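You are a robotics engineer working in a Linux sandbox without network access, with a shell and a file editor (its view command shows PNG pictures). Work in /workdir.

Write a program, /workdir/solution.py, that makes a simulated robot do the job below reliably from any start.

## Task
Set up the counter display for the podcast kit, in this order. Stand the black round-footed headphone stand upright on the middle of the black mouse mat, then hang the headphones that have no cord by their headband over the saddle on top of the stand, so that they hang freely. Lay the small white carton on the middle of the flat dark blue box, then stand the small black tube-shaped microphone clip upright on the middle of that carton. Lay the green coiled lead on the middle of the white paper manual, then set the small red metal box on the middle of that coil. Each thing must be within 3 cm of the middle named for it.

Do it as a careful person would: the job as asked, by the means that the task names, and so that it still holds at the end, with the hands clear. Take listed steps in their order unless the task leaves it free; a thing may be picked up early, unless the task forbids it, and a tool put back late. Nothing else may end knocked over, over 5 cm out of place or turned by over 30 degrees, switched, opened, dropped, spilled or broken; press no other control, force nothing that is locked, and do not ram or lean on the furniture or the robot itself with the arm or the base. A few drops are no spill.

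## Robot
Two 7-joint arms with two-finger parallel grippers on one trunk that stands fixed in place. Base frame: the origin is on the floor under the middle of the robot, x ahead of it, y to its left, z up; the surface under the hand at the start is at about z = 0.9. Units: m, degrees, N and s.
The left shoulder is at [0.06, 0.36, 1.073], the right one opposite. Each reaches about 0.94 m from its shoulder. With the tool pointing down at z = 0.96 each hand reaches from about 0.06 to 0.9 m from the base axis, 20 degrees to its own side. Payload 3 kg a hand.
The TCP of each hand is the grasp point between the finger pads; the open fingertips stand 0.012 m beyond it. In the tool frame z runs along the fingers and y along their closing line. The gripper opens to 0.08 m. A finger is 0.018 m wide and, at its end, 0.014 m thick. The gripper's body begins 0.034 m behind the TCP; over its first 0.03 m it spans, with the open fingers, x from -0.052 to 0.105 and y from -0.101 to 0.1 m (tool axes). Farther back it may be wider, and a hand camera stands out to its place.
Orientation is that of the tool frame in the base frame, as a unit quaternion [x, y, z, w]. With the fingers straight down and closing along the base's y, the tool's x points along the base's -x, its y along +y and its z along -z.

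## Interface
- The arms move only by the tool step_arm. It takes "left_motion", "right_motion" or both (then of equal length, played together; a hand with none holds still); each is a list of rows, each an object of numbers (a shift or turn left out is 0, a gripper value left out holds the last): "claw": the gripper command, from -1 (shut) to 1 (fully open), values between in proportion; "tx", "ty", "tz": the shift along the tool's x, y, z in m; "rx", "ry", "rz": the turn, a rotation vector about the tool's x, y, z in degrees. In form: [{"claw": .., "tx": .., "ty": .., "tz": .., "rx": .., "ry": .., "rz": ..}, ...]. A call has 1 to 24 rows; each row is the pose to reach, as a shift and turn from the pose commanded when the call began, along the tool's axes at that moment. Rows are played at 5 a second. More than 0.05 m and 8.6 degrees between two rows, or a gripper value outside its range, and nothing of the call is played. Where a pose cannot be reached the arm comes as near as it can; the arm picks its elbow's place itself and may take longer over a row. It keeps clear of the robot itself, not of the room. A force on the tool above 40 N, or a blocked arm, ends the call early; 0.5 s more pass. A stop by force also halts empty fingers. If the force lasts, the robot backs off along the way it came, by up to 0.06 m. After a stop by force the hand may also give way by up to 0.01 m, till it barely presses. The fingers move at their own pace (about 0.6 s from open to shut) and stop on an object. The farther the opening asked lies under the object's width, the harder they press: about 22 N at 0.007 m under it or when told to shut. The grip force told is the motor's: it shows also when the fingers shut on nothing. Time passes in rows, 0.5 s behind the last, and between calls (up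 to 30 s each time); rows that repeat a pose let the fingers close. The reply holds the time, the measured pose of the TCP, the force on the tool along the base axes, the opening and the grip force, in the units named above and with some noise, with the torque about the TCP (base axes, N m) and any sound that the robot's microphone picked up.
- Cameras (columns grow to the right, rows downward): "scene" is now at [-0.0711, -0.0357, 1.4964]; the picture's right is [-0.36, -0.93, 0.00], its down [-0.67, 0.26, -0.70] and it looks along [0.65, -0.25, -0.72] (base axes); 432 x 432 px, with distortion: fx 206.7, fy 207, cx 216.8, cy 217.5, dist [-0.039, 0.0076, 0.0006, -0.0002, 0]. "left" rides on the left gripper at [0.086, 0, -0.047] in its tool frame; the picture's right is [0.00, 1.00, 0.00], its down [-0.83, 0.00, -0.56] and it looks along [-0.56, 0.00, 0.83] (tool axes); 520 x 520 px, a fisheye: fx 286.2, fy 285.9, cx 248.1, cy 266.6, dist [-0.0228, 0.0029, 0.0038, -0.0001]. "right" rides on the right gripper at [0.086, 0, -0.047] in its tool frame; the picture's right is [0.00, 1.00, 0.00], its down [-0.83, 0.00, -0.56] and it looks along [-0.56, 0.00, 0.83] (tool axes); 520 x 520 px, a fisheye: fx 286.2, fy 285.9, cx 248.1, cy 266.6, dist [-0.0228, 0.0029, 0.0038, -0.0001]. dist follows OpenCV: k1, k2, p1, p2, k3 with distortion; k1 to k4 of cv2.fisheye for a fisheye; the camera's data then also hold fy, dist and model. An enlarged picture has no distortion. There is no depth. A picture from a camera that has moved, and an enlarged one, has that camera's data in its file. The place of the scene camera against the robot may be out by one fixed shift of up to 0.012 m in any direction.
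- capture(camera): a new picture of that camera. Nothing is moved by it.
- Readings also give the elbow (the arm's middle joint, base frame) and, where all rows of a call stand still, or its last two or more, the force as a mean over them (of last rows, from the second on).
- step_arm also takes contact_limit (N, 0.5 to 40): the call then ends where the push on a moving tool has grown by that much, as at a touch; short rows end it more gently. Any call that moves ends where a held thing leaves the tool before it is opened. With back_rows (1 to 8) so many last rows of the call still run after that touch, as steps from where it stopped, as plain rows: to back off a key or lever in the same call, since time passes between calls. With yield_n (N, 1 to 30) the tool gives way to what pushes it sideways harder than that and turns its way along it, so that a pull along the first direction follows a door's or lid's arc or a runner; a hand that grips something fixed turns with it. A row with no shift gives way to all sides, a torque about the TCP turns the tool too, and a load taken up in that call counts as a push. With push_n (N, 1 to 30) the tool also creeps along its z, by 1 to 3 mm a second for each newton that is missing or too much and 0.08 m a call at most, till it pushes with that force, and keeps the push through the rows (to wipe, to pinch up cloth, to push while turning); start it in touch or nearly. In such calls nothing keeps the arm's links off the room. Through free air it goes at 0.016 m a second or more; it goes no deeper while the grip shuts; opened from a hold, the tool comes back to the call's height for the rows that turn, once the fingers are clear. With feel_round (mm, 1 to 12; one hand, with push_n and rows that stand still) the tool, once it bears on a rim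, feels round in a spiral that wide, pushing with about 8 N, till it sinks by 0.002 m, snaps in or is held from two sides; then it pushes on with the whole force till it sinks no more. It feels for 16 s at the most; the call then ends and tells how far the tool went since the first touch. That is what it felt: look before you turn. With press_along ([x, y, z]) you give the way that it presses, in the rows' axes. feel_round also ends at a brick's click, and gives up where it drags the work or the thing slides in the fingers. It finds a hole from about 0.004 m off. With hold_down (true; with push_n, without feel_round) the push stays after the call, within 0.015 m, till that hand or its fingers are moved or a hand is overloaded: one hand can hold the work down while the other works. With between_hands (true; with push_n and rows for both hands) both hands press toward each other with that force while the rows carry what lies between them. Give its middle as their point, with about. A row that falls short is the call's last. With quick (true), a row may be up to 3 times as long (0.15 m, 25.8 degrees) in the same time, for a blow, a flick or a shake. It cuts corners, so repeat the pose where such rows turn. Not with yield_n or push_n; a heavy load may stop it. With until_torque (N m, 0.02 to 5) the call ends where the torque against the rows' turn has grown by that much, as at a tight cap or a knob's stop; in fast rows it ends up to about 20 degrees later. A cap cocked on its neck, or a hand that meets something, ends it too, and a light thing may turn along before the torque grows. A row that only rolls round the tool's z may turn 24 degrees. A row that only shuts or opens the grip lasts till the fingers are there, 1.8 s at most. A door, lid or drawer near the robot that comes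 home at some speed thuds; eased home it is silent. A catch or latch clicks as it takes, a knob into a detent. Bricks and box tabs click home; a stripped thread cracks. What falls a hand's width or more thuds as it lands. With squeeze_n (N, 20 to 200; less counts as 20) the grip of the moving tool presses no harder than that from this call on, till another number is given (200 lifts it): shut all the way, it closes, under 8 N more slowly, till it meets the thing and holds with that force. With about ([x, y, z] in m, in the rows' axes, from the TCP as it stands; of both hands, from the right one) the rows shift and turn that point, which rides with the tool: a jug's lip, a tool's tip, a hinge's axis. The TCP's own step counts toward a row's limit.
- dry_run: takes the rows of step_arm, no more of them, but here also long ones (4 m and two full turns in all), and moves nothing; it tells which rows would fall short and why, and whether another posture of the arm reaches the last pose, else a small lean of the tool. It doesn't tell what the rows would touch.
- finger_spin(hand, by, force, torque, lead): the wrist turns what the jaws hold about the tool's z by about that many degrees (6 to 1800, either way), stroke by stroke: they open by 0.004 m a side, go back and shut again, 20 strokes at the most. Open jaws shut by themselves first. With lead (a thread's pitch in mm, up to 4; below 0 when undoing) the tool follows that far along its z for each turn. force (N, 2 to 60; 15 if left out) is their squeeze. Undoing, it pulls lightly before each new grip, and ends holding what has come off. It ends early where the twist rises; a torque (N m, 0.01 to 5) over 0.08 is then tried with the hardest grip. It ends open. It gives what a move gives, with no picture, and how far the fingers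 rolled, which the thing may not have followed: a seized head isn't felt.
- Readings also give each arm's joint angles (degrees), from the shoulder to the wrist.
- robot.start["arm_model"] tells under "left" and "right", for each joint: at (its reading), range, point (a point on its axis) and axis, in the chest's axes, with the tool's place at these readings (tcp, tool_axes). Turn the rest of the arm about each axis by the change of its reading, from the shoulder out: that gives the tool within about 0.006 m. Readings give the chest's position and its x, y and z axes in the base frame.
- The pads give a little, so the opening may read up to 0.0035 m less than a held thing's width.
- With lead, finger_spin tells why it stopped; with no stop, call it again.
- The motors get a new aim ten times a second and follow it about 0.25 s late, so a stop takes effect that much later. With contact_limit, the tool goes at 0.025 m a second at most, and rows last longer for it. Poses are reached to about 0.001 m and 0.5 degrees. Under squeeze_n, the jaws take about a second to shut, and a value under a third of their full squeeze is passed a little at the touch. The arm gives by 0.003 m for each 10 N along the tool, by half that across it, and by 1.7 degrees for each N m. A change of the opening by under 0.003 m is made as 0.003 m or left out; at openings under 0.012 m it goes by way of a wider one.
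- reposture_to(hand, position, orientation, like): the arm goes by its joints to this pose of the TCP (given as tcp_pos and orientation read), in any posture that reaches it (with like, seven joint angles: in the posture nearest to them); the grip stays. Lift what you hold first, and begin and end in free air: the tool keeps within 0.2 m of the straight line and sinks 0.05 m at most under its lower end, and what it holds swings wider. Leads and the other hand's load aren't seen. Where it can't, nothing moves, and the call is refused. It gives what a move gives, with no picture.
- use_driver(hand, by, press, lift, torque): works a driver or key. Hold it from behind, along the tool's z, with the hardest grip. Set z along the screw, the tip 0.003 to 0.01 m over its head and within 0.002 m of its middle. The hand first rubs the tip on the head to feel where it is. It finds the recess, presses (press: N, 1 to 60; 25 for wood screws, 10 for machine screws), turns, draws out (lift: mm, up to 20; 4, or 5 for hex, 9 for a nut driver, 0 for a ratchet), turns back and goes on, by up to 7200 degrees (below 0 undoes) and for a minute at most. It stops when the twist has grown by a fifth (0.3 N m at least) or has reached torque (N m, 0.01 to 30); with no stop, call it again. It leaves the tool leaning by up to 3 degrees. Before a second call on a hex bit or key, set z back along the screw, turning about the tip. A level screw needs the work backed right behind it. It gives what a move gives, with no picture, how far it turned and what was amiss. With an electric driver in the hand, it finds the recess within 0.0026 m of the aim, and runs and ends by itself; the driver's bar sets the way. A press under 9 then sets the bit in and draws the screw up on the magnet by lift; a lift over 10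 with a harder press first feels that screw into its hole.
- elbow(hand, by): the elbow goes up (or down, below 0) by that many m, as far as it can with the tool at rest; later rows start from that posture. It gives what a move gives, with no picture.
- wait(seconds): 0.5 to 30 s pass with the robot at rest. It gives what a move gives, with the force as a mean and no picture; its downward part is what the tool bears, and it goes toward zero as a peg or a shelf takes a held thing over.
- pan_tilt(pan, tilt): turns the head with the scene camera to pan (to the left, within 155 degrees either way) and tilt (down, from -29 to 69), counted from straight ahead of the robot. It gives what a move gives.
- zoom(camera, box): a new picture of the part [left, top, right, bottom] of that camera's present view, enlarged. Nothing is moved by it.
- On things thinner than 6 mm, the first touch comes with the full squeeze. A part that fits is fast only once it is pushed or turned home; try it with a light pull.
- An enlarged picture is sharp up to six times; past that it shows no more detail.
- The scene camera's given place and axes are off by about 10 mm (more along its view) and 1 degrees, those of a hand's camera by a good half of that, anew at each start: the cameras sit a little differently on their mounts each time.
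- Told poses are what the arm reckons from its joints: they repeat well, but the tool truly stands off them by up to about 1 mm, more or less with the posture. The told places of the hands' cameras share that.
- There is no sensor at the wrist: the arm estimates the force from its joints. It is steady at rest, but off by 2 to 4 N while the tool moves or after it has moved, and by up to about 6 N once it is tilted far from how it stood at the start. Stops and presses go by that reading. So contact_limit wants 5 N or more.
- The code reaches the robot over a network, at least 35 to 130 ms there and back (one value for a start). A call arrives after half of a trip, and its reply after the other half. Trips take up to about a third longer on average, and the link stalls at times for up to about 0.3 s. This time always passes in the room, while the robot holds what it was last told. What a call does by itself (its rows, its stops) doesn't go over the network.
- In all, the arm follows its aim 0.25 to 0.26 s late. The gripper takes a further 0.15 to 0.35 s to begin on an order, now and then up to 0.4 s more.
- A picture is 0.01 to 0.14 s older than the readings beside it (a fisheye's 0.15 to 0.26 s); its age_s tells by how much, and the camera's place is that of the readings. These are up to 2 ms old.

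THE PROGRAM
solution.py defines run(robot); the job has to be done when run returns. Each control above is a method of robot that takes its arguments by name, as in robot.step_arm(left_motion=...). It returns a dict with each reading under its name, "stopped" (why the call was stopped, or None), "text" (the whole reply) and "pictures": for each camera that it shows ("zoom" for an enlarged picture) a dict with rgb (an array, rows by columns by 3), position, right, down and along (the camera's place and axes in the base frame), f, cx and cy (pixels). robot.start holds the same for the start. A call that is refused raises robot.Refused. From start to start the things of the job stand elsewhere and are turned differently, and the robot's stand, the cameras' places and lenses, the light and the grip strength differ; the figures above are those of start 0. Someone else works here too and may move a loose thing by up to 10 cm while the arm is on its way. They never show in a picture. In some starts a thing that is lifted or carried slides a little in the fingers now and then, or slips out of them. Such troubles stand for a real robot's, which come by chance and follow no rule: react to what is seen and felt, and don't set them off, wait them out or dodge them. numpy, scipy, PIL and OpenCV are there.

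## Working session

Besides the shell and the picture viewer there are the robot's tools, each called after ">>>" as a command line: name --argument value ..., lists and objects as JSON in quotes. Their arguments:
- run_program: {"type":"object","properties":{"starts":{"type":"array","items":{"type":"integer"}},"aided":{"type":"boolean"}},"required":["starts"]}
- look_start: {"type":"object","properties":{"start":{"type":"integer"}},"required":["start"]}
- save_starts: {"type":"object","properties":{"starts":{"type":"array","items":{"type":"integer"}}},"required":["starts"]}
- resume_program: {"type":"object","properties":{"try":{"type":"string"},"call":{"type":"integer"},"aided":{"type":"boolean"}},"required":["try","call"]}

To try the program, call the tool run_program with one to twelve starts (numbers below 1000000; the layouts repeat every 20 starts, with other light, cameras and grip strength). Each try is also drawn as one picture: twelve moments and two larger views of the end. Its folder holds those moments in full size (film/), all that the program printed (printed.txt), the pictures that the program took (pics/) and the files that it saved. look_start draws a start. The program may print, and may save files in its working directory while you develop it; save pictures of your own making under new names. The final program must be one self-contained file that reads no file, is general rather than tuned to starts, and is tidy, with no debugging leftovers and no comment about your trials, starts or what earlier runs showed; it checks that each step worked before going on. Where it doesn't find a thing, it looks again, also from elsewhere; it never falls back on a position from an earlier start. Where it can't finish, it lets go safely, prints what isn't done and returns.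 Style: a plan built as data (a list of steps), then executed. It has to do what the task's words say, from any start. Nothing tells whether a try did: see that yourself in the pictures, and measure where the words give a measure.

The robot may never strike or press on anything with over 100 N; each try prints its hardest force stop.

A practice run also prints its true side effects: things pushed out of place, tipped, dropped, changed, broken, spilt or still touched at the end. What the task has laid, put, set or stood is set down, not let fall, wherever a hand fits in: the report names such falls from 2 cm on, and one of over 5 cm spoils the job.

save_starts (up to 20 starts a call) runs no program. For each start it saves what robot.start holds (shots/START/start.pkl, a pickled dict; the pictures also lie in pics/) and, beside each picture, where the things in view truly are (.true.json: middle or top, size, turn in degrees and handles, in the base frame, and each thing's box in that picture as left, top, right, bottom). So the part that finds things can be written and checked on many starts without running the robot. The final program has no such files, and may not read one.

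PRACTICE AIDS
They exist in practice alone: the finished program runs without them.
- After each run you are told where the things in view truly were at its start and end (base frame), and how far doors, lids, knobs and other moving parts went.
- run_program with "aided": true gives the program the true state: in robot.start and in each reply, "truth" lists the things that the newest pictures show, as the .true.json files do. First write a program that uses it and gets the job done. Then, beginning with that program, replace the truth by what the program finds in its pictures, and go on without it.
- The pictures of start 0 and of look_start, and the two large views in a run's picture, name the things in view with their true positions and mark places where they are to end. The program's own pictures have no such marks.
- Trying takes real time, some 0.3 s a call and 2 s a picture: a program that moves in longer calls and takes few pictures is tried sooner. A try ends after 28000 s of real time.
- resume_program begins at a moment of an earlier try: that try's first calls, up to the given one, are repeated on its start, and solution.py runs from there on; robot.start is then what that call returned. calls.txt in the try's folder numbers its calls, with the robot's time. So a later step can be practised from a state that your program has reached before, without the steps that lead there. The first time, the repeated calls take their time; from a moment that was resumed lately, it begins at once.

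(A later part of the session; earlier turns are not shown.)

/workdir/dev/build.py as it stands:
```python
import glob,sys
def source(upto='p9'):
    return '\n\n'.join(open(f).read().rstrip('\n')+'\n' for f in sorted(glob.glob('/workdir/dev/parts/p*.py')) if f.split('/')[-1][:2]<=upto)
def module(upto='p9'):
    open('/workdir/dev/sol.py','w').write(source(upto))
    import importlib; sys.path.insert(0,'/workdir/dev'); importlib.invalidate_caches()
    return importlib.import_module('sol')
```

>>> run_program --starts '[1025]'

```text
start 1025: the program ran to its end; ended at 831 s after 465 calls; force stops 0; side effects: adapter box was pushed out of place; picture: runs/040_start1025/film.png
truly, at the start (base frame, m): headphone stand middle [0.334, 0.101, 1.011], turned 106.0 degrees; mouse mat middle [0.372, -0.178, 0.901], turned 85.0 degrees; spare headphones middle [0.302, -0.413, 1.004], turned 118.0 degrees; headphone stand saddle top [0.334, 0.101, 1.121], turned 106.0 degrees; microphone carton middle [0.534, -0.133, 0.93], turned 0.0 degrees; adapter box middle [0.662, -0.348, 0.925], turned 10.0 degrees; microphone clip middle [0.36, 0.308, 0.935], turned -167.0 degrees; coiled lead middle [0.687, -0.653, 0.915], turned -81.0 degrees; manual middle [0.392, -0.692, 0.907], turned -69.0 degrees; direct box middle [0.566, -0.603, 0.912], turned -97.0 degrees
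truly, at the end (base frame, m): headphone stand middle [0.372, -0.179, 1.014], turned -5.0 degrees; mouse mat middle [0.372, -0.178, 0.901], turned 85.0 degrees; spare headphones middle [0.372, -0.18, 1.032], turned 175.0 degrees; headphone stand saddle top [0.372, -0.179, 1.124], turned -5.0 degrees; microphone carton middle [0.535, -0.101, 0.93], turned 2.0 degrees; adapter box middle [0.707, -0.689, 0.925], turned -2.0 degrees; microphone clip middle [0.36, 0.308, 0.935], turned -167.0 degrees; coiled lead middle [0.39, -0.694, 0.927], turned -70.0 degrees; manual middle [0.392, -0.692, 0.907], turned -69.0 degrees; direct box middle [0.403, -0.691, 0.953], turned -94.0 degrees
truly, parts that move: rear case latch turns from 0 (shut) to 80 (open) degrees: -0 at the start, -0 to -0 on the way, -0 at the end; channel four level knob turns from 0 (shut) to 270 (open) degrees: 110 at the start, 110 to 110 on the way, 110 at the end; channel four bass knob turns from 0 (shut) to 270 (open) degrees: 70 at the start, 70 to 70 on the way, 70 at the end; channel three level knob turns from 0 (shut) to 270 (open) degrees: 160 at the start, 160 to 160 on the way, 160 at the end; channel three bass knob turns from 0 (shut) to 270 (open) degrees: 110 at the start, 110 to 110 on the way, 110 at the end; channel four treble knob turns from 0 (shut) to 270 (open) degrees: 135 at the start, 135 to 135 on the way, 135 at the end; channel two level knob turns from 0 (shut) to 270 (open) degrees: 135 at the start, 135 to 135 on the way, 135 at the end; case lid turns from 0 (shut) to 88 (open) degrees: 0 at the start, 0 to 0 on the way, 0 at the end
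stand the headphone stand on the mouse mat: stand slipped in the fingers
lay the carton on the blue box: carton not where it was
lay the carton on the blue box: blue box not where it was
lay the carton on the blue box: carton not where it was
lay the carton on the blue box: blue box not where it was
lay the carton on the blue box: carton not where it was
lay the carton on the blue box: carton not coming to rest on the place meant
lay the carton on the blue box: carton not coming to rest on the place meant
lay the carton on the blue box: carton not coming to rest on the place meant
lay the carton on the blue box: carton not where it was
lay the carton on the blue box: carton not coming to rest on the place meant
lay the carton on the blue box: carton not coming to rest on the place meant
lay the carton on the blue box: carton not coming to rest on the place meant
lay the coiled lead on the manual: blue box not where it was
lay the coiled lead on the manual: blue box not where it was
done: stand the headphone stand on the mouse mat
done: hang the headphones over the stand's saddle
NOT DONE: lay the carton on the blue box
NOT DONE: stand the microphone clip on the carton
done: lay the coiled lead on the manual
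done: set the red box on the coil
```

View /workdir/runs/040_start1025/film.png

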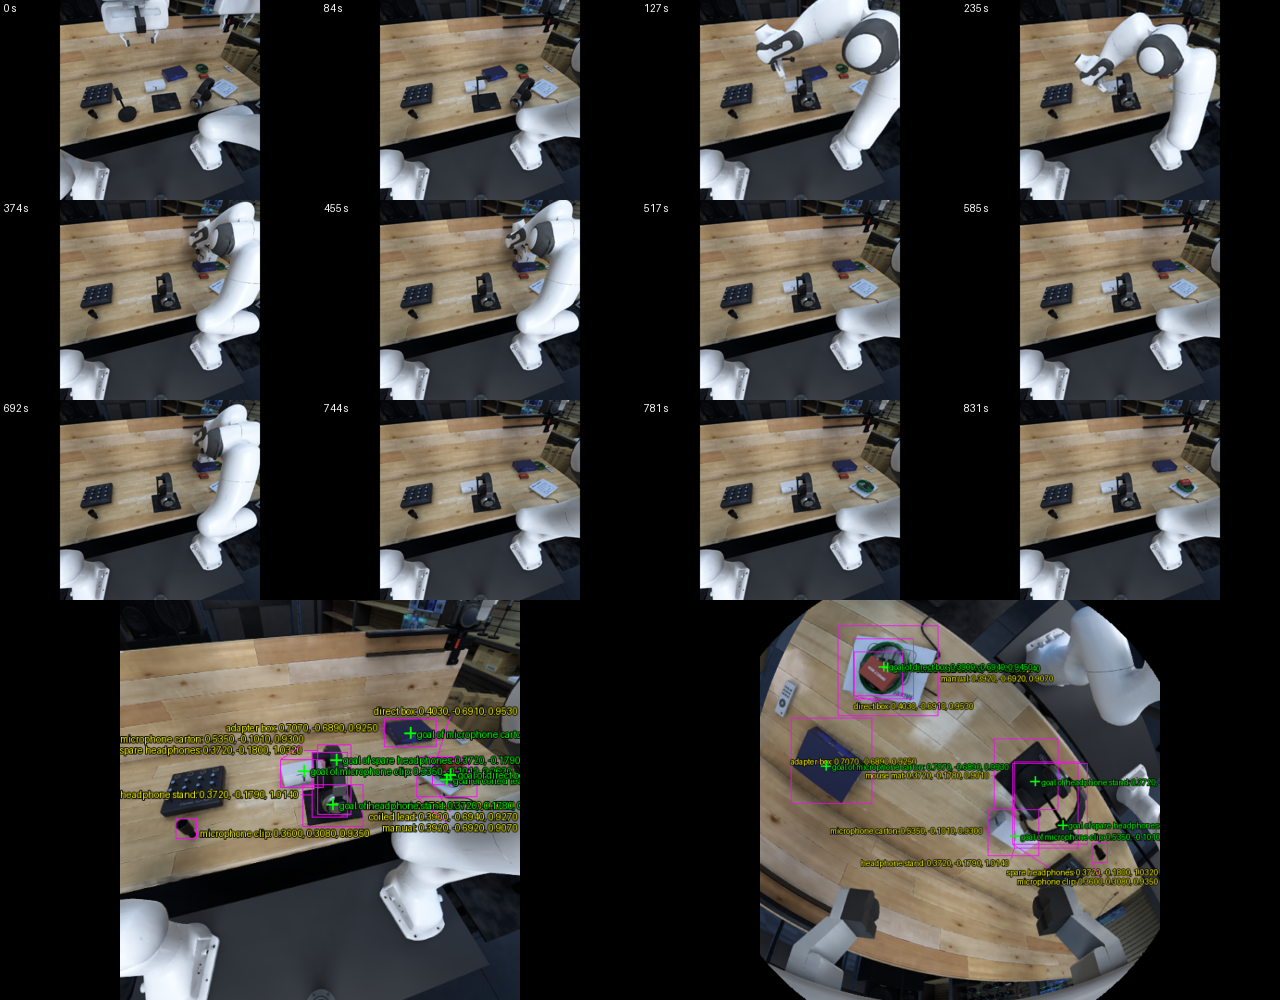

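```bash
cd /workdir/runs/040_start1025; ls; ls pics | wc -l; cut -c1-170 calls.txt | sed -n 1,260p
```

```text
calls.txt
film
film.png
pics
printed.txt
solution.py
416
1 2.3 s step_arm
2 2.4 s capture
3 4.9 s reposture_to
4 5.0 s capture
5 6.2 s reposture_to
6 6.2 s capture
7 9.4 s reposture_to
8 9.5 s capture
9 9.7 s capture
10 37.8 s reposture_to
11 37.8 s capture
12 39.3 s step_arm
13 39.4 s capture
14 40.4 s step_arm
15 42.8 s step_arm
16 42.8 s capture
17 44.3 s step_arm
18 48.5 s step_arm
19 50.1 s wait
20 52.3 s step_arm
21 54.6 s reposture_to
22 54.7 s capture
23 54.8 s capture
24 55.0 s capture
25 63.1 s reposture_to
26 63.2 s capture
27 64.6 s step_arm
28 64.7 s capture
29 65.8 s step_arm
30 68.2 s step_arm
31 68.2 s capture
32 70.0 s step_arm
33 73.3 s step_arm
34 73.4 s capture
35 74.5 s step_arm
36 77.3 s step_arm
37 78.7 s step_arm
38 80.9 s step_arm
39 83.2 s reposture_to
40 83.3 s capture
41 83.4 s capture
42 83.5 s capture
43 89.5 s reposture_to
44 89.6 s capture
45 91.1 s step_arm
46 91.2 s capture
47 92.2 s step_arm
48 94.6 s step_arm
49 94.7 s capture
50 96.1 s step_arm
51 100.5 s step_arm
52 100.6 s capture
53 103.3 s step_arm
54 103.3 s capture
55 104.5 s step_arm
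56 106.2 s step_arm
57 107.6 s step_arm
58 109.8 s step_arm
59 112.7 s reposture_to
60 112.8 s capture
61 112.9 s capture
62 113.0 s capture
63 119.8 s reposture_to
64 119.9 s capture
65 121.3 s step_arm
66 121.4 s capture
67 122.5 s step_arm
68 124.8 s step_arm
69 124.9 s capture
70 126.8 s step_arm
71 130.0 s reposture_to
72 130.1 s capture
73 130.2 s capture
74 130.3 s capture
75 137.8 s reposture_to
76 137.9 s capture
77 139.4 s step_arm
78 139.4 s capture
79 141.2 s step_arm
80 143.6 s step_arm
81 143.7 s capture
82 145.6 s step_arm
83 150.7 s step_arm
84 150.8 s capture
85 151.0 s capture
86 151.1 s capture
87 157.0 s step_arm
88 160.3 s step_arm
89 161.7 s step_arm
90 163.9 s step_arm
91 166.4 s reposture_to
92 166.5 s capture
93 166.6 s capture
94 166.7 s capture
95 185.3 s reposture_to
96 185.4 s capture
97 186.8 s step_arm
98 186.9 s capture
99 187.9 s step_arm
100 190.3 s step_arm
101 190.4 s capture
102 192.3 s step_arm
103 194.8 s reposture_to
104 194.9 s capture
105 195.0 s capture
106 195.1 s capture
107 208.3 s reposture_to
108 208.4 s capture
109 209.9 s step_arm
110 210.0 s capture
111 211.0 s step_arm
112 213.4 s step_arm
113 213.5 s capture
114 215.4 s step_arm
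115 220.9 s step_arm
116 222.7 s step_arm
117 222.8 s capture
118 223.0 s capture
119 223.1 s capture
120 230.1 s step_arm
121 231.8 s step_arm
122 234.9 s step_arm
123 236.1 s step_arm
124 238.3 s step_arm
125 241.0 s reposture_to
126 241.1 s capture
127 241.2 s capture
128 241.3 s capture
129 252.2 s reposture_to
130 252.3 s capture
131 268.3 s reposture_to
132 268.4 s capture
133 270.0 s step_arm
134 270.1 s capture
135 271.9 s step_arm
136 274.3 s step_arm
137 274.4 s capture
138 276.2 s step_arm
139 278.2 s reposture_to
140 278.3 s capture
141 278.4 s capture
142 278.5 s capture
143 289.1 s reposture_to
144 289.1 s capture
145 290.6 s step_arm
146 290.7 s capture
147 291.7 s step_arm
148 294.1 s step_arm
149 294.2 s capture
150 296.1 s step_arm
151 301.7 s step_arm
152 305.5 s step_arm
153 305.6 s capture
154 305.7 s capture
155 305.8 s capture
156 307.9 s step_arm
157 308.0 s capture
158 308.1 s capture
159 308.2 s capture
160 309.3 s step_arm
161 312.7 s step_arm
162 314.5 s step_arm
163 314.6 s capture
164 314.7 s capture
165 314.8 s capture
166 315.9 s step_arm
167 319.5 s step_arm
168 321.3 s step_arm
169 321.4 s capture
170 321.5 s capture
171 321.6 s capture
172 322.7 s step_arm
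173 326.1 s step_arm
174 331.6 s step_arm
175 335.0 s step_arm
176 338.2 s step_arm
177 340.0 s step_arm
178 342.2 s step_arm
179 344.8 s reposture_to
180 344.9 s capture
181 345.0 s capture
182 345.1 s capture
183 356.4 s reposture_to
184 356.5 s capture
185 358.7 s step_arm
186 358.8 s capture
187 359.8 s step_arm
188 362.2 s step_arm
189 362.3 s capture
190 364.4 s step_arm
191 370.2 s step_arm
192 374.1 s step_arm
193 374.2 s capture
194 374.4 s capture
195 374.5 s capture
196 375.6 s step_arm
197 379.1 s step_arm
198 380.7 s step_arm
199 380.8 s capture
200 380.9 s capture
201 381.1 s capture
202 382.1 s step_arm
203 385.7 s step_arm
204 387.5 s step_arm
205 387.5 s capture
206 387.7 s capture
207 387.8 s capture
208 388.9 s step_arm
209 392.3 s step_arm
210 394.1 s step_arm
211 394.1 s capture
212 394.3 s capture
213 394.4 s capture
214 395.4 s step_arm
215 399.0 s step_arm
216 404.6 s step_arm
217 408.6 s step_arm
218 411.8 s step_arm
219 413.0 s step_arm
220 415.2 s step_arm
221 417.8 s reposture_to
222 417.9 s capture
223 418.0 s capture
224 418.1 s capture
225 430.7 s reposture_to
226 430.8 s capture
227 432.3 s step_arm
228 432.4 s capture
229 434.1 s step_arm
230 436.5 s step_arm
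231 436.6 s capture
232 438.6 s step_arm
233 444.2 s step_arm
234 447.9 s step_arm
235 448.0 s capture
236 448.2 s capture
237 448.3 s capture
238 449.5 s step_arm
239 453.1 s step_arm
240 454.9 s step_arm
241 455.0 s capture
242 455.2 s capture
243 455.3 s capture
244 456.3 s step_arm
245 459.7 s step_arm
246 461.5 s step_arm
247 461.6 s capture
248 461.7 s capture
249 461.9 s capture
250 462.9 s step_arm
251 466.3 s step_arm
252 467.9 s step_arm
253 468.0 s capture
254 468.2 s capture
255 468.3 s capture
256 469.4 s step_arm
257 472.8 s step_arm
258 478.4 s step_arm
259 481.8 s step_arm
260 485.2 s step_arm
```

```bash
cd /workdir/runs/040_start1025; ls pics | grep png | tr '\n' ' ' | cut -c1-2500; cat /workdir/dev/montage.py; cat /workdir/dev/common.py | head -40
```

```text
000_left.png 000_right.png 000_scene.png 002_right.png 004_right.png 007_left.png 009_left.png 010_scene.png 013_left.png 015_left.png 018_left.png 027_left.png 028_right.png 029_scene.png 032_right.png 034_right.png 038_right.png 042_right.png 049_left.png 050_right.png 051_scene.png 054_right.png 056_right.png 060_right.png 064_right.png 066_right.png 074_left.png 075_right.png 076_scene.png 079_right.png 081_right.png 084_right.png 088_left.png 089_right.png 090_scene.png 093_right.png 095_right.png 098_right.png 102_right.png 103_left.png 104_scene.png 111_left.png 112_right.png 113_scene.png 116_right.png 118_right.png 121_right.png 124_left.png 125_right.png 126_scene.png 129_right.png 131_right.png 134_right.png 139_right.png 140_left.png 141_scene.png 149_left.png 150_right.png 151_scene.png 153_right.png 156_right.png 158_right.png 161_right.png 164_left.png 165_right.png 166_scene.png 168_right.png 170_right.png 174_right.png 178_right.png 179_left.png 180_scene.png 182_right.png 183_left.png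 184_scene.png 188_right.png 189_left.png 190_scene.png 194_right.png 195_left.png 196_scene.png 206_left.png 207_right.png 208_scene.png 210_right.png 212_right.png 215_right.png 220_right.png 221_left.png 222_scene.png 226_right.png 227_left.png 228_scene.png 232_right.png 233_left.png 234_scene.png 238_right.png 239_left.png 240_scene.png 250_left.png 251_right.png 252_scene.png 254_right.png 256_right.png 259_right.png 264_right.png 265_left.png 266_scene.png 270_right.png 271_left.png 272_scene.png 276_right.png 277_left.png 278_scene.png 282_right.png 283_left.png 284_scene.png 293_left.png 294_right.png 295_scene.png 297_right.png 299_right.png 302_right.png 305_left.png 306_right.png 307_scene.png 309_right.png 311_right.png 314_right.png 319_right.png 320_left.png 321_scene.png 323_right.png 324_left.png 325_scene.png 329_right.png 330_left.png 331_scene.png 335_right.png 336_left.png 337_scene.png 346_left.png 347_right.png 348_scene.png 350_right.png 352_right.png 355_right.png 359_right.png 360_left.png 361_scene.png 365_right.png 366_left.png 367_scene.png 371_right.png 372_left.png 373_scene.png 377_right.png 378_left.png 379_scene.png 388_left.png 389_right.png 390_scene.png 392_right.png 394_right.png 397_right.png 401_right.png 402_left.png 403_scene.png 407_right.png 408_left.png 409_scene.png 413_right.png 414_left.png 415_scene.png 419_right.png 420_left.png 421_scene.png 430_left.png 431_right.png 432_scene.png 434_right.png 436_left.png 
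import pickle, numpy as np, json, sys
from PIL import Image
def load(i): return pickle.load(open(f'/workdir/shots/{i}/start.pkl','rb'))
def truth(i):
    d={}
    for c in ['scene','left','right']:
        for t in json.load(open(f'/workdir/shots/{i}/pics/000_{c}.true.json'))['things']:
            d[t['name']]=t
    return d
if __name__=='__main__':
    for i in range(20):
        s=load(i); print(i, s['left_tcp_pos'], s['right_tcp_pos'], s['head pan, tilt'], s['chest position'], s['left_orientation'], s['right_orientation'])
        for n,t in truth(i).items():
            print('    ',n, t.get('centre',t.get('top')), t['size'], t['yaw'], t.get('tilt'), t.get('foot_top_z'))
import sys; sys.path.insert(0,'/workdir/dev')
from geo import *
import build,time
np.set_printoptions(precision=4,suppress=True,linewidth=200)
NAMES={'blue box':'adapter box','red box':'direct box','coil':'coiled lead','manual':'manual','carton':'microphone carton','headphones':'spare headphones','mat':'mouse mat','stand':'headphone stand','clip':'microphone clip'}
def true_pose(S,t,name):
    e=t[NAMES[name]]; return S.shift(e['centre'][0],e['centre'][1],e['centre'][2]-e['size'][2]/2)@S.turn('z',e['yaw'])
def err(S,name,pose,tp):
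    k=S.KINDS[name]; d=(pose[:3,3]-tp[:3,3])*1000; a=(S.heading(pose)-S.heading(tp)+k.symmetry/2)%k.symmetry-k.symmetry/2
    return d,a
def overlay(S,V,view,scale=2,box=None):
    im=gam(view.picture['rgb']).copy()
    m=cv2.resize(view.clear,im.shape[1::-1],interpolation=cv2.INTER_NEAREST)<0.5
    im[m]=im[m]//2+np.uint8([60,0,60])
    im=cv2.resize(im,None,fx=scale,fy=scale,interpolation=cv2.INTER_CUBIC)
    for t in V.world.others(None):
        for o in V.outlines(t,t.pose,[view]):
            st=V.match(o,0.002*t.kind.roughness)[1]
            for uv,c,g in zip(view.project(o.points),o.contrasted,st>0.25):
                cv2.circle(im,tuple(np.int32((uv+.5)*scale)),1,((0,255,0) if g else (255,0,0)) if c else (0,255,255),-1)
    return im
```

```bash
cd /workdir/dev; cat > pics.py <<'E'
import sys,cv2,numpy as np,glob
run=sys.argv[1]; names=sys.argv[2].split(','); size=int(sys.argv[3]) if len(sys.argv)>3 else 380; cols=int(sys.argv[4]) if len(sys.argv)>4 else 4
ims=[]
for n in names:
    f=glob.glob(f'/workdir/runs/{run}/pics/{int(n):03d}_*.png')[0]
    im=cv2.resize(cv2.imread(f),(size,size),interpolation=cv2.INTER_AREA); cv2.putText(im,n,(4,18),0,0.6,(0,255,255),2); ims.append(im)
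while len(ims)%cols: ims.append(ims[0]*0)
cv2.imwrite('/workdir/view/a.png',np.vstack([np.hstack(ims[i:i+cols]) for i in range(0,len(ims),cols)]))
E
python pics.py 040_start1025 75,89,102,104,112,139,141,150,153,178,180,207
```

```text
(no output)
```

View /workdir/view/a.png

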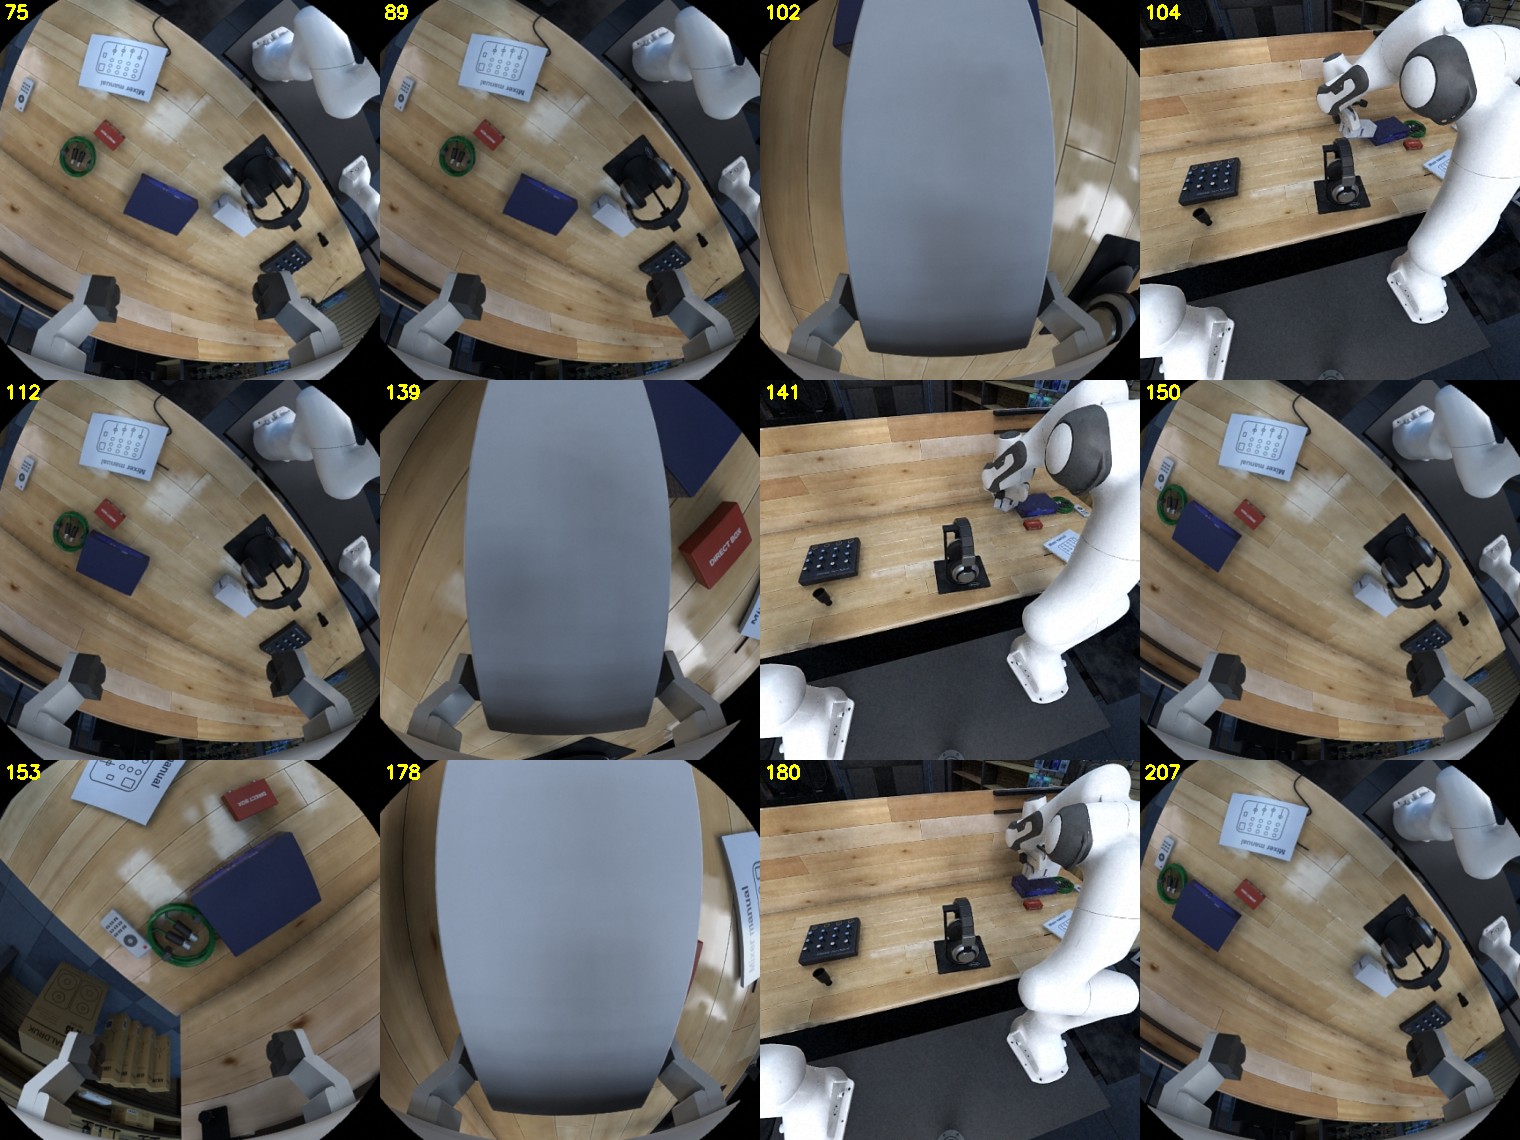

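```bash
cd /workdir/dev; cat parts/p2_kit.py
```

```text
# ------------------------------------------------------------------------------------------------
# The things and the room
# ------------------------------------------------------------------------------------------------

COUNTER_TOP = 0.9
COUNTER_DEPTH = 0.65
WORK_LENGTH = 1.85  # of the counter, from its right end
WALL_TOP = 1.315
FLAT = 0.01  # things lower than this are hardly in the way
FULL_OPENING = 0.08
POINTING_DOWN = turn("y", 180)
UPRIGHT = np.eye(4)
UP = np.array([0, 0, 1.0])


@dataclass
class Grip:
    """A way to hold a thing: the tool in the thing's frame, and the jaws' width and opening.
    Jaws that stay shut do not pinch the thing, but press on it."""
    tool: np.ndarray
    width: float
    opening: float
    cost: float
    fits: bool = None


def pinches(point, closing, width, opening, cost=0.0, cants=(0,)):
    """The grips at a point that close along a line (or canted against it), from all sides of it."""
    across = unit(np.array(closing, float))
    along = unit(np.cross(across, np.cross(across, [0, 0, 1] if abs(across[2]) < 0.9 else [0, 1, 0])))
    tool = shift(*point)
    tool[:3, :3] = np.c_[np.cross(across, along), across, along]
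    return [Grip(tool @ turn("z", flip) @ turn("y", lean) @ turn("x", cant), width, opening,
                 cost + abs(cant) / 6)
            for flip in (0, 180) for lean in range(0, 360, 15) for cant in cants]


def presses(height):
    """The grips by which shut jaws come down on the middle of a flat top."""
    return [grip for yaw in range(0, 180, 45)
            for grip in pinches((0, 0, height + 0.018), turn("z", yaw)[:3, 0], 0, 0)]


def leeway(give):
    """How far a fit may move a thing along and about the base axes, if it may tilt by `give`."""
    return np.array([0.02, 0.02, 0.0005 + 0.0015 * give, give, give, 15])


class Kind:
    """What is known beforehand of a thing.

    looks: its parts by colour, the chief colour first; symmetry: the turn about its upright axis
    that leaves it unchanged; twins: the turns that leave it looking much the same; fallen: the
    other ways in which it can rest; unseen: its parts of no telling colour; roughness: how loosely
    the model follows its outline; bevel: how far inside the model's its outline lies; give: how
    far it may lie off level, in degrees; axle: for a thing that would roll over if it were set
    down upright, the height of the line along its x axis about which it does so; printed: it is a
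    box with a plain top, whose four sides each bear a dark picture that is blue at its upper end.
    """

    def __init__(self, looks, symmetry, grips=(), twins=(), fallen=(), unseen=(), roughness=1.0,
                 bevel=0.0005, give=0.3, axle=None, printed=False):
        self.looks = {colour: Solid(parts) for colour, parts in looks.items()}
        self.colour = next(iter(looks))
        self.solid = Solid(sum(looks.values(), []) + list(unseen))
        self.symmetry, self.grips, self.roughness, self.bevel = symmetry, list(grips), roughness, bevel
        self.twins, self.axle, self.printed = twins, axle, printed
        self.height = self.solid.corners[:, 2].max()
        self.spread = leeway(give)
        self.rests = [UPRIGHT] + [self.grounded(rest) for rest in fallen]
        self.steady = self.rests[-1] if axle else UPRIGHT
        self.search_cell = float(np.clip(self.solid.radius / 15, 0.004, 0.007))
        self.search_reach = int((self.solid.radius + 0.02) / self.search_cell)
        self.templates = {}

    def grounded(self, rest):
        return moved(rest, -np.r_[self.middle(rest)[:2], self.bottom(rest)])

    def bottom(self, pose):
        return carry(pose, self.solid.corners)[:, 2].min()

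    def middle(self, pose):
        return carry(pose, self.solid.centre[None])[..., 0, :]

    def yaws(self, rest, step):
        return np.arange(0, self.symmetry if rest is UPRIGHT else 360, step)

    def slices(self, rest):
        """Level cuts through the thing's chief colour, as heights with templates to search by."""
        if id(rest) not in self.templates:
            look, cell = self.looks[self.colour], self.search_cell
            top = carry(rest, look.corners)[:, 2].max()
            count = int(np.ceil(top / 0.04))
            steps = np.arange(-self.search_reach, self.search_reach + 1) * cell
            cuts = []
            for low in np.arange(count) * top / count:
                heights = np.arange(low + 0.001, low + top / count, 0.004)
                grid = np.stack(np.meshgrid(steps, steps, heights, indexing="ij"), -1)
                solid = look.distance(carry(inverse(rest), grid.reshape(-1, 3)), 0.005) < 0.002
                solid = solid.reshape(grid.shape[:3])
                if solid.any():
                    inside = solid.any(2).astype(np.float32)
                    away = cv2.distanceTransform(np.uint8(1 - inside), cv2.DIST_L2, 3) * cell
                    ring = ((away > 0.004) & (away < 0.02)).astype(np.float32)
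                    cuts.append((np.average(heights, weights=solid.sum((0, 1))), np.sqrt(inside.sum()),
                                 inside / inside.sum() - ring / ring.sum()))
            total = 2 * sum(weight for _, weight, _ in cuts)
            self.templates[id(rest)] = [(height, cut * weight / total) for height, weight, cut in cuts]
        return self.templates[id(rest)]


def stand_kind():
    parts = [drum(0.124, 0.009, (0, 0, 0.0045)), drum(0.01, 0.206, (0, 0.056, 0.111)),
             span((-0.013, -0.023, 0.2135), (0.013, 0.063, 0.221))]
    grips = pinches((0, 0.004, 0.217), (1, 0, 0), 0.026, 0.06)
    return Kind({"dark": parts}, 360, grips, bevel=0.0003)


def headphones_kind():
    underside = np.array([(0.014, 0.199), (0.042, 0.1865), (0.063, 0.1655), (0.072, 0.142)])
    dark, silver = [block((0.031, 0.0365, 0.009), (0, 0, 0.2035))], []
    for side in (-1, 1):
        for start, end in zip(underside, underside[1:]):
            way = unit(end - start)
            x, z = (start + end) / 2 + 0.0045 * np.array([-way[1], way[0]])
            slope = np.degrees(np.arctan2(-way[1], way[0]))
            dark.append(block((length(end - start) + 0.003, 0.0365, 0.009), (side * x, 0, z),
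                              "y", side * slope))
        dark += [drum(0.095, 0.022, (side * 0.047, 0, 0.048), "x"),
                 block((0.007, 0.024, 0.04), (side * 0.08, 0, 0.092))]
        silver += [drum(0.092, 0.016, (side * 0.066, 0, 0.048), "x"),
                   drum(0.062, 0.011, (side * 0.0795, 0, 0.048), "x"),
                   block((0.011, 0.04, 0.04), (side * 0.083, 0, 0.13))]
    grips = pinches((0, 0, 0.205), (0, 1, 0), 0.036, 0.065)
    grips += [replace(grip, tool=backed(grip.tool, 0.02)) for side in (-1, 1)
              for grip in pinches((side * 0.0605, 0, 0.048), (1, 0, 0), 0.049, 0.07, 1.0)]
    return Kind({"dark": dark}, 180, grips, fallen=[turn("x", 100.5)], unseen=silver, roughness=1.3,
                bevel=0.001, axle=0.048)


def clip_kind():
    parts = [drum(0.0225, 0.03, (0, 0, 0.015)), drum(0.0365, 0.04, (0, 0, 0.05))]
    grips = [grip for yaw in range(0, 180, 30)
             for grip in pinches((0, 0, 0.053), turn("z", yaw)[:3, 0], 0.037, 0.065)]
    grips += [Grip(backed(grip.tool, 0.007), 0.037, 0.052, cost)
              for yaw, cost in ((0, 0.7), (-12, 1.5), (12, 1.5))
              for grip in pinches((0, 0, 0.053), turn("z", yaw)[:3, 0], 0.037, 0.052)]
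    grips += [replace(grip, tool=backed(grip.tool, 0.005))
              for grip in pinches((0, 0, 0.012), (1, 0, 0), 0.023, 0.045, 2.5)]
    return Kind({"dark": parts}, 1, grips, fallen=[turn("x", 90)])


def coil_kind():
    radii = np.array([0.054, 0.0625])
    angles = np.radians(np.arange(0, 361, 20) + 10)
    ring = np.c_[np.cos(angles), np.sin(angles)] * radii
    green, grips = [], []
    for start, end in zip(ring, ring[1:]):
        way = end - start
        green.append(block((length(way) + 0.002, 0.013, 0.024), (*(start + end) / 2, 0.015),
                           "z", np.degrees(np.arctan2(way[1], way[0]))))
    for degrees, opening, outward, cost in ((90, 0.034, 0, 0), (-90, 0.034, 0, 0.3),
                                            (25, 0.028, 0.0015, 1.2), (155, 0.028, 0.0015, 1.2)):
        spot = turn("z", degrees)[:2, 0]
        across = unit(spot / radii)
        grips += pinches((*(spot * radii + outward * across), 0.022), (*across, 0), 0.018, opening, cost,
                         (0, -10, 10))
    dark, silver = [], []
    for side in (-1, 1):
        dark += [block((0.021, 0.0125, 0.03), (side * 0.049, 0, 0.015)),
                 drum(0.021, 0.033, (side * 0.0105, -0.0065, 0.015), "y")]
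        silver.append(drum(0.017, 0.015, (side * 0.0105, 0.0175, 0.015), "y"))
    return Kind({"green": green, "dark": dark, "white": silver}, 360, grips, twins=range(30, 360, 30),
                roughness=1.5, bevel=0.001)


def box_kind(colour, size, grips=(), bevel=0.0015, **more):
    return Kind({colour: [block(size, (0, 0, size[2] / 2))]}, 180, grips, bevel=bevel, **more)


def red_box_kind():
    grips = [grip for x, z, cost in ((0, 0.018, 0), (0, 0.025, 0.6), (-0.018, 0.021, 1), (0.018, 0.021, 1))
             for grip in pinches((x, 0, z), (0, 1, 0), 0.052, 0.072, cost, (0, -10, 10))]
    return box_kind("red", (0.08, 0.052, 0.024), grips + presses(0.024))


def carton_kind():
    grips = [grip for y, cost in ((0, 0), (-0.015, 0.8), (0.015, 0.8))
             for grip in pinches((0, y, 0.047), (1, 0, 0), 0.07, FULL_OPENING, cost, (0, -8, 8))]
    for y in (-0.062, 0.062):
        grips += pinches((0, y, 0.044), (1, 0, 0), 0.07, FULL_OPENING, 2.5)
        grips += [grip for x in (-0.019, 0.019) for grip in pinches((x, y, 0.03), (0, 0, 1), 0.06, 0.076)]
    return box_kind("white", (0.07, 0.16, 0.06), grips + presses(0.06), fallen=[turn("x", 90)], printed=True)


KINDS = {
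    "blue box": box_kind("blue", (0.14, 0.2, 0.05)),
    "red box": red_box_kind(),
    "coil": coil_kind(),
    "manual": box_kind("white", (0.21, 0.15, 0.008), bevel=0.001, give=3),
    "carton": carton_kind(),
    "mixer": box_kind("slate", (0.22, 0.22, 0.034), unseen=[block((0.19, 0.19, 0.02), (0, 0, 0.044))],
                      roughness=2),
    "headphones": headphones_kind(),
    "mat": box_kind("dark", (0.197, 0.165, 0.003), bevel=0.001),
    "stand": stand_kind(),
    "clip": clip_kind(),
}
OPEN_PADS = Kind({"dark": [span((-0.011, side * 0.0405, -0.0045), (0.007, side * 0.05, 0.011))
                           for side in (-1, 1)]}, 180, roughness=0.4, bevel=0)


@dataclass(eq=False)
class Thing:
    """A thing as it is known. seat: a pose that gives the height and the way in which it rests;
    lost: it is not at its pose any more, and has not been seen elsewhere; fell: it slipped, and
    has not been set down since; alarms: how often it was doubted at this place; misses: how often
    it was searched for in vain."""
    name: str
    kind: Kind
    pose: np.ndarray = None
    seat: np.ndarray = None
    held_by: str = None
    lost: bool = True
    fell: bool = False
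    alarms: int = 0
    misses: int = 0

    def middle(self):
        return self.kind.middle(self.pose)

    def seated(self):
        """Its seat, slid and turned to where the thing is."""
        pose = turn("z", heading(self.pose @ inverse(self.seat))) @ self.seat
        return moved(pose, (self.middle() - self.kind.middle(pose)) * [1, 1, 0])


# The counter, its back wall with what is fixed to it, the remote control and the corded headphones
# at its two ends, the flight case and the microphone boom, as they stand from the counter's front
# right corner; each with how far its place can be trusted.
ROOM = [(Solid(parts, spacing=0.5), trust) for trust, parts in (
    (8.0, [span((0, 0, 0.5), (COUNTER_DEPTH, 2.6, COUNTER_TOP))]),
    (1.5, [span((COUNTER_DEPTH, 0, 0.5), (0.9, 2.6, WALL_TOP))]),
    (1.0, [span((0.62, 0.08, 1.21), (0.7, 0.61, WALL_TOP)), span((0.56, 0.03, 1.16), (0.7, 0.17, 1.42))]),
    (1.0, [span((0.35, 0.03, COUNTER_TOP), (0.53, 0.12, 0.93))]),
    (1.0, [span((0.38, 1.88, COUNTER_TOP), (0.62, 2.12, 1.11))]),
    (0.8, [block((0.28, 0.17, 0.27), (-0.173, 0.176, 1.08), "z", 12)]),
    (1.0, [rod((-0.122, 1.572, 1.15), (-0.122, 1.572, 1.24), 0.035),
           rod((-0.122, 1.59, 1.22), (-0.122, 1.852, 1.45), 0.035),
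           rod((-0.122, 1.852, 1.45), (-0.122, 2.21, 1.28), 0.035)]))]


class World:
    """The things, and the room about the counter, placed by the counter's front right corner."""

    def __init__(self, front, right):
        self.front, self.right, self.back = front, right, front + COUNTER_DEPTH
        self.things = {name: Thing(name, kind) for name, kind in KINDS.items()}
        self.corner = shift(front, right, 0)

    def others(self, thing):
        return [other for other in self.things.values() if other is not thing and not other.lost]

    def bounds(self, margin=0.0):
        """The ranges of x and y on the counter in which things of the job are looked for."""
        return np.array([[self.front, self.back], [self.right, self.right + WORK_LENGTH]]) + [margin, -margin]

    def floors(self, thing, bounds):
        """The tops on which the thing may rest within these ranges of x and y: heights and ranges."""
        floors = [(COUNTER_TOP, bounds)]
        for other in self.others(thing):
            corners = carry(other.pose, other.kind.solid.corners)
            shared = np.c_[np.maximum(corners.min(0)[:2], bounds[:, 0]),
                           np.minimum(corners.max(0)[:2], bounds[:, 1])]
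            bears = (FLAT < other.kind.height < 0.065
                     and other.kind.solid.radius > 0.8 * thing.kind.solid.half[0])
            if bears and not other.held_by and (np.diff(shared) > 0.01).all():
                deck = carry(other.pose, other.kind.looks[other.kind.colour].corners)[:, 2].max()
                floors.append((corners[:, 2].max(), shared))
                if floors[-1][0] > deck + 0.01:
                    floors.append((deck, shared))
        return floors

    def bedded(self, thing, pose):
        """The pose, lifted onto any flat thing that lies under its middle."""
        middle, lift = thing.kind.middle(pose), 0
        for other in self.others(thing):
            if other.kind.height < FLAT:
                top = middle[2] + 1 - other.kind.solid.depth(other.pose, middle + UP, -UP[None])[0]
                lift = max(lift, top - thing.kind.bottom(pose))
        return raised(pose, lift)

    def has_room(self, thing, pose):
        """Whether the thing could be at this pose without being sunk in the counter or another thing."""
        return thing.kind.bottom(pose) > COUNTER_TOP - 0.006 and all(
            thing.kind.solid.gaps_to(other.kind.solid, inverse(other.pose) @ pose[None], 0.001)[0] > -0.012
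            for other in self.others(thing))

    def ends_on_counter(self, origin, rays):
        """Which rays end on the counter or on its back wall."""
        with np.errstate(divide="ignore", invalid="ignore"):
            top = origin + rays * ((COUNTER_TOP - origin[2]) / rays[:, 2])[:, None]
            wall = origin + rays * ((self.back - origin[0]) / rays[:, 0])[:, None]
        on_top = ((rays[:, 2] < 0) & (top[:, 0] > self.front + 0.012) & (top[:, 0] < self.back)
                  & (top[:, 1] > self.right + 0.012))
        on_wall = ((rays[:, 0] > 0) & (wall[:, 2] > COUNTER_TOP) & (wall[:, 2] < WALL_TOP - 0.1)
                   & (wall[:, 1] > self.right + 0.012))
        return on_top | on_wall
```

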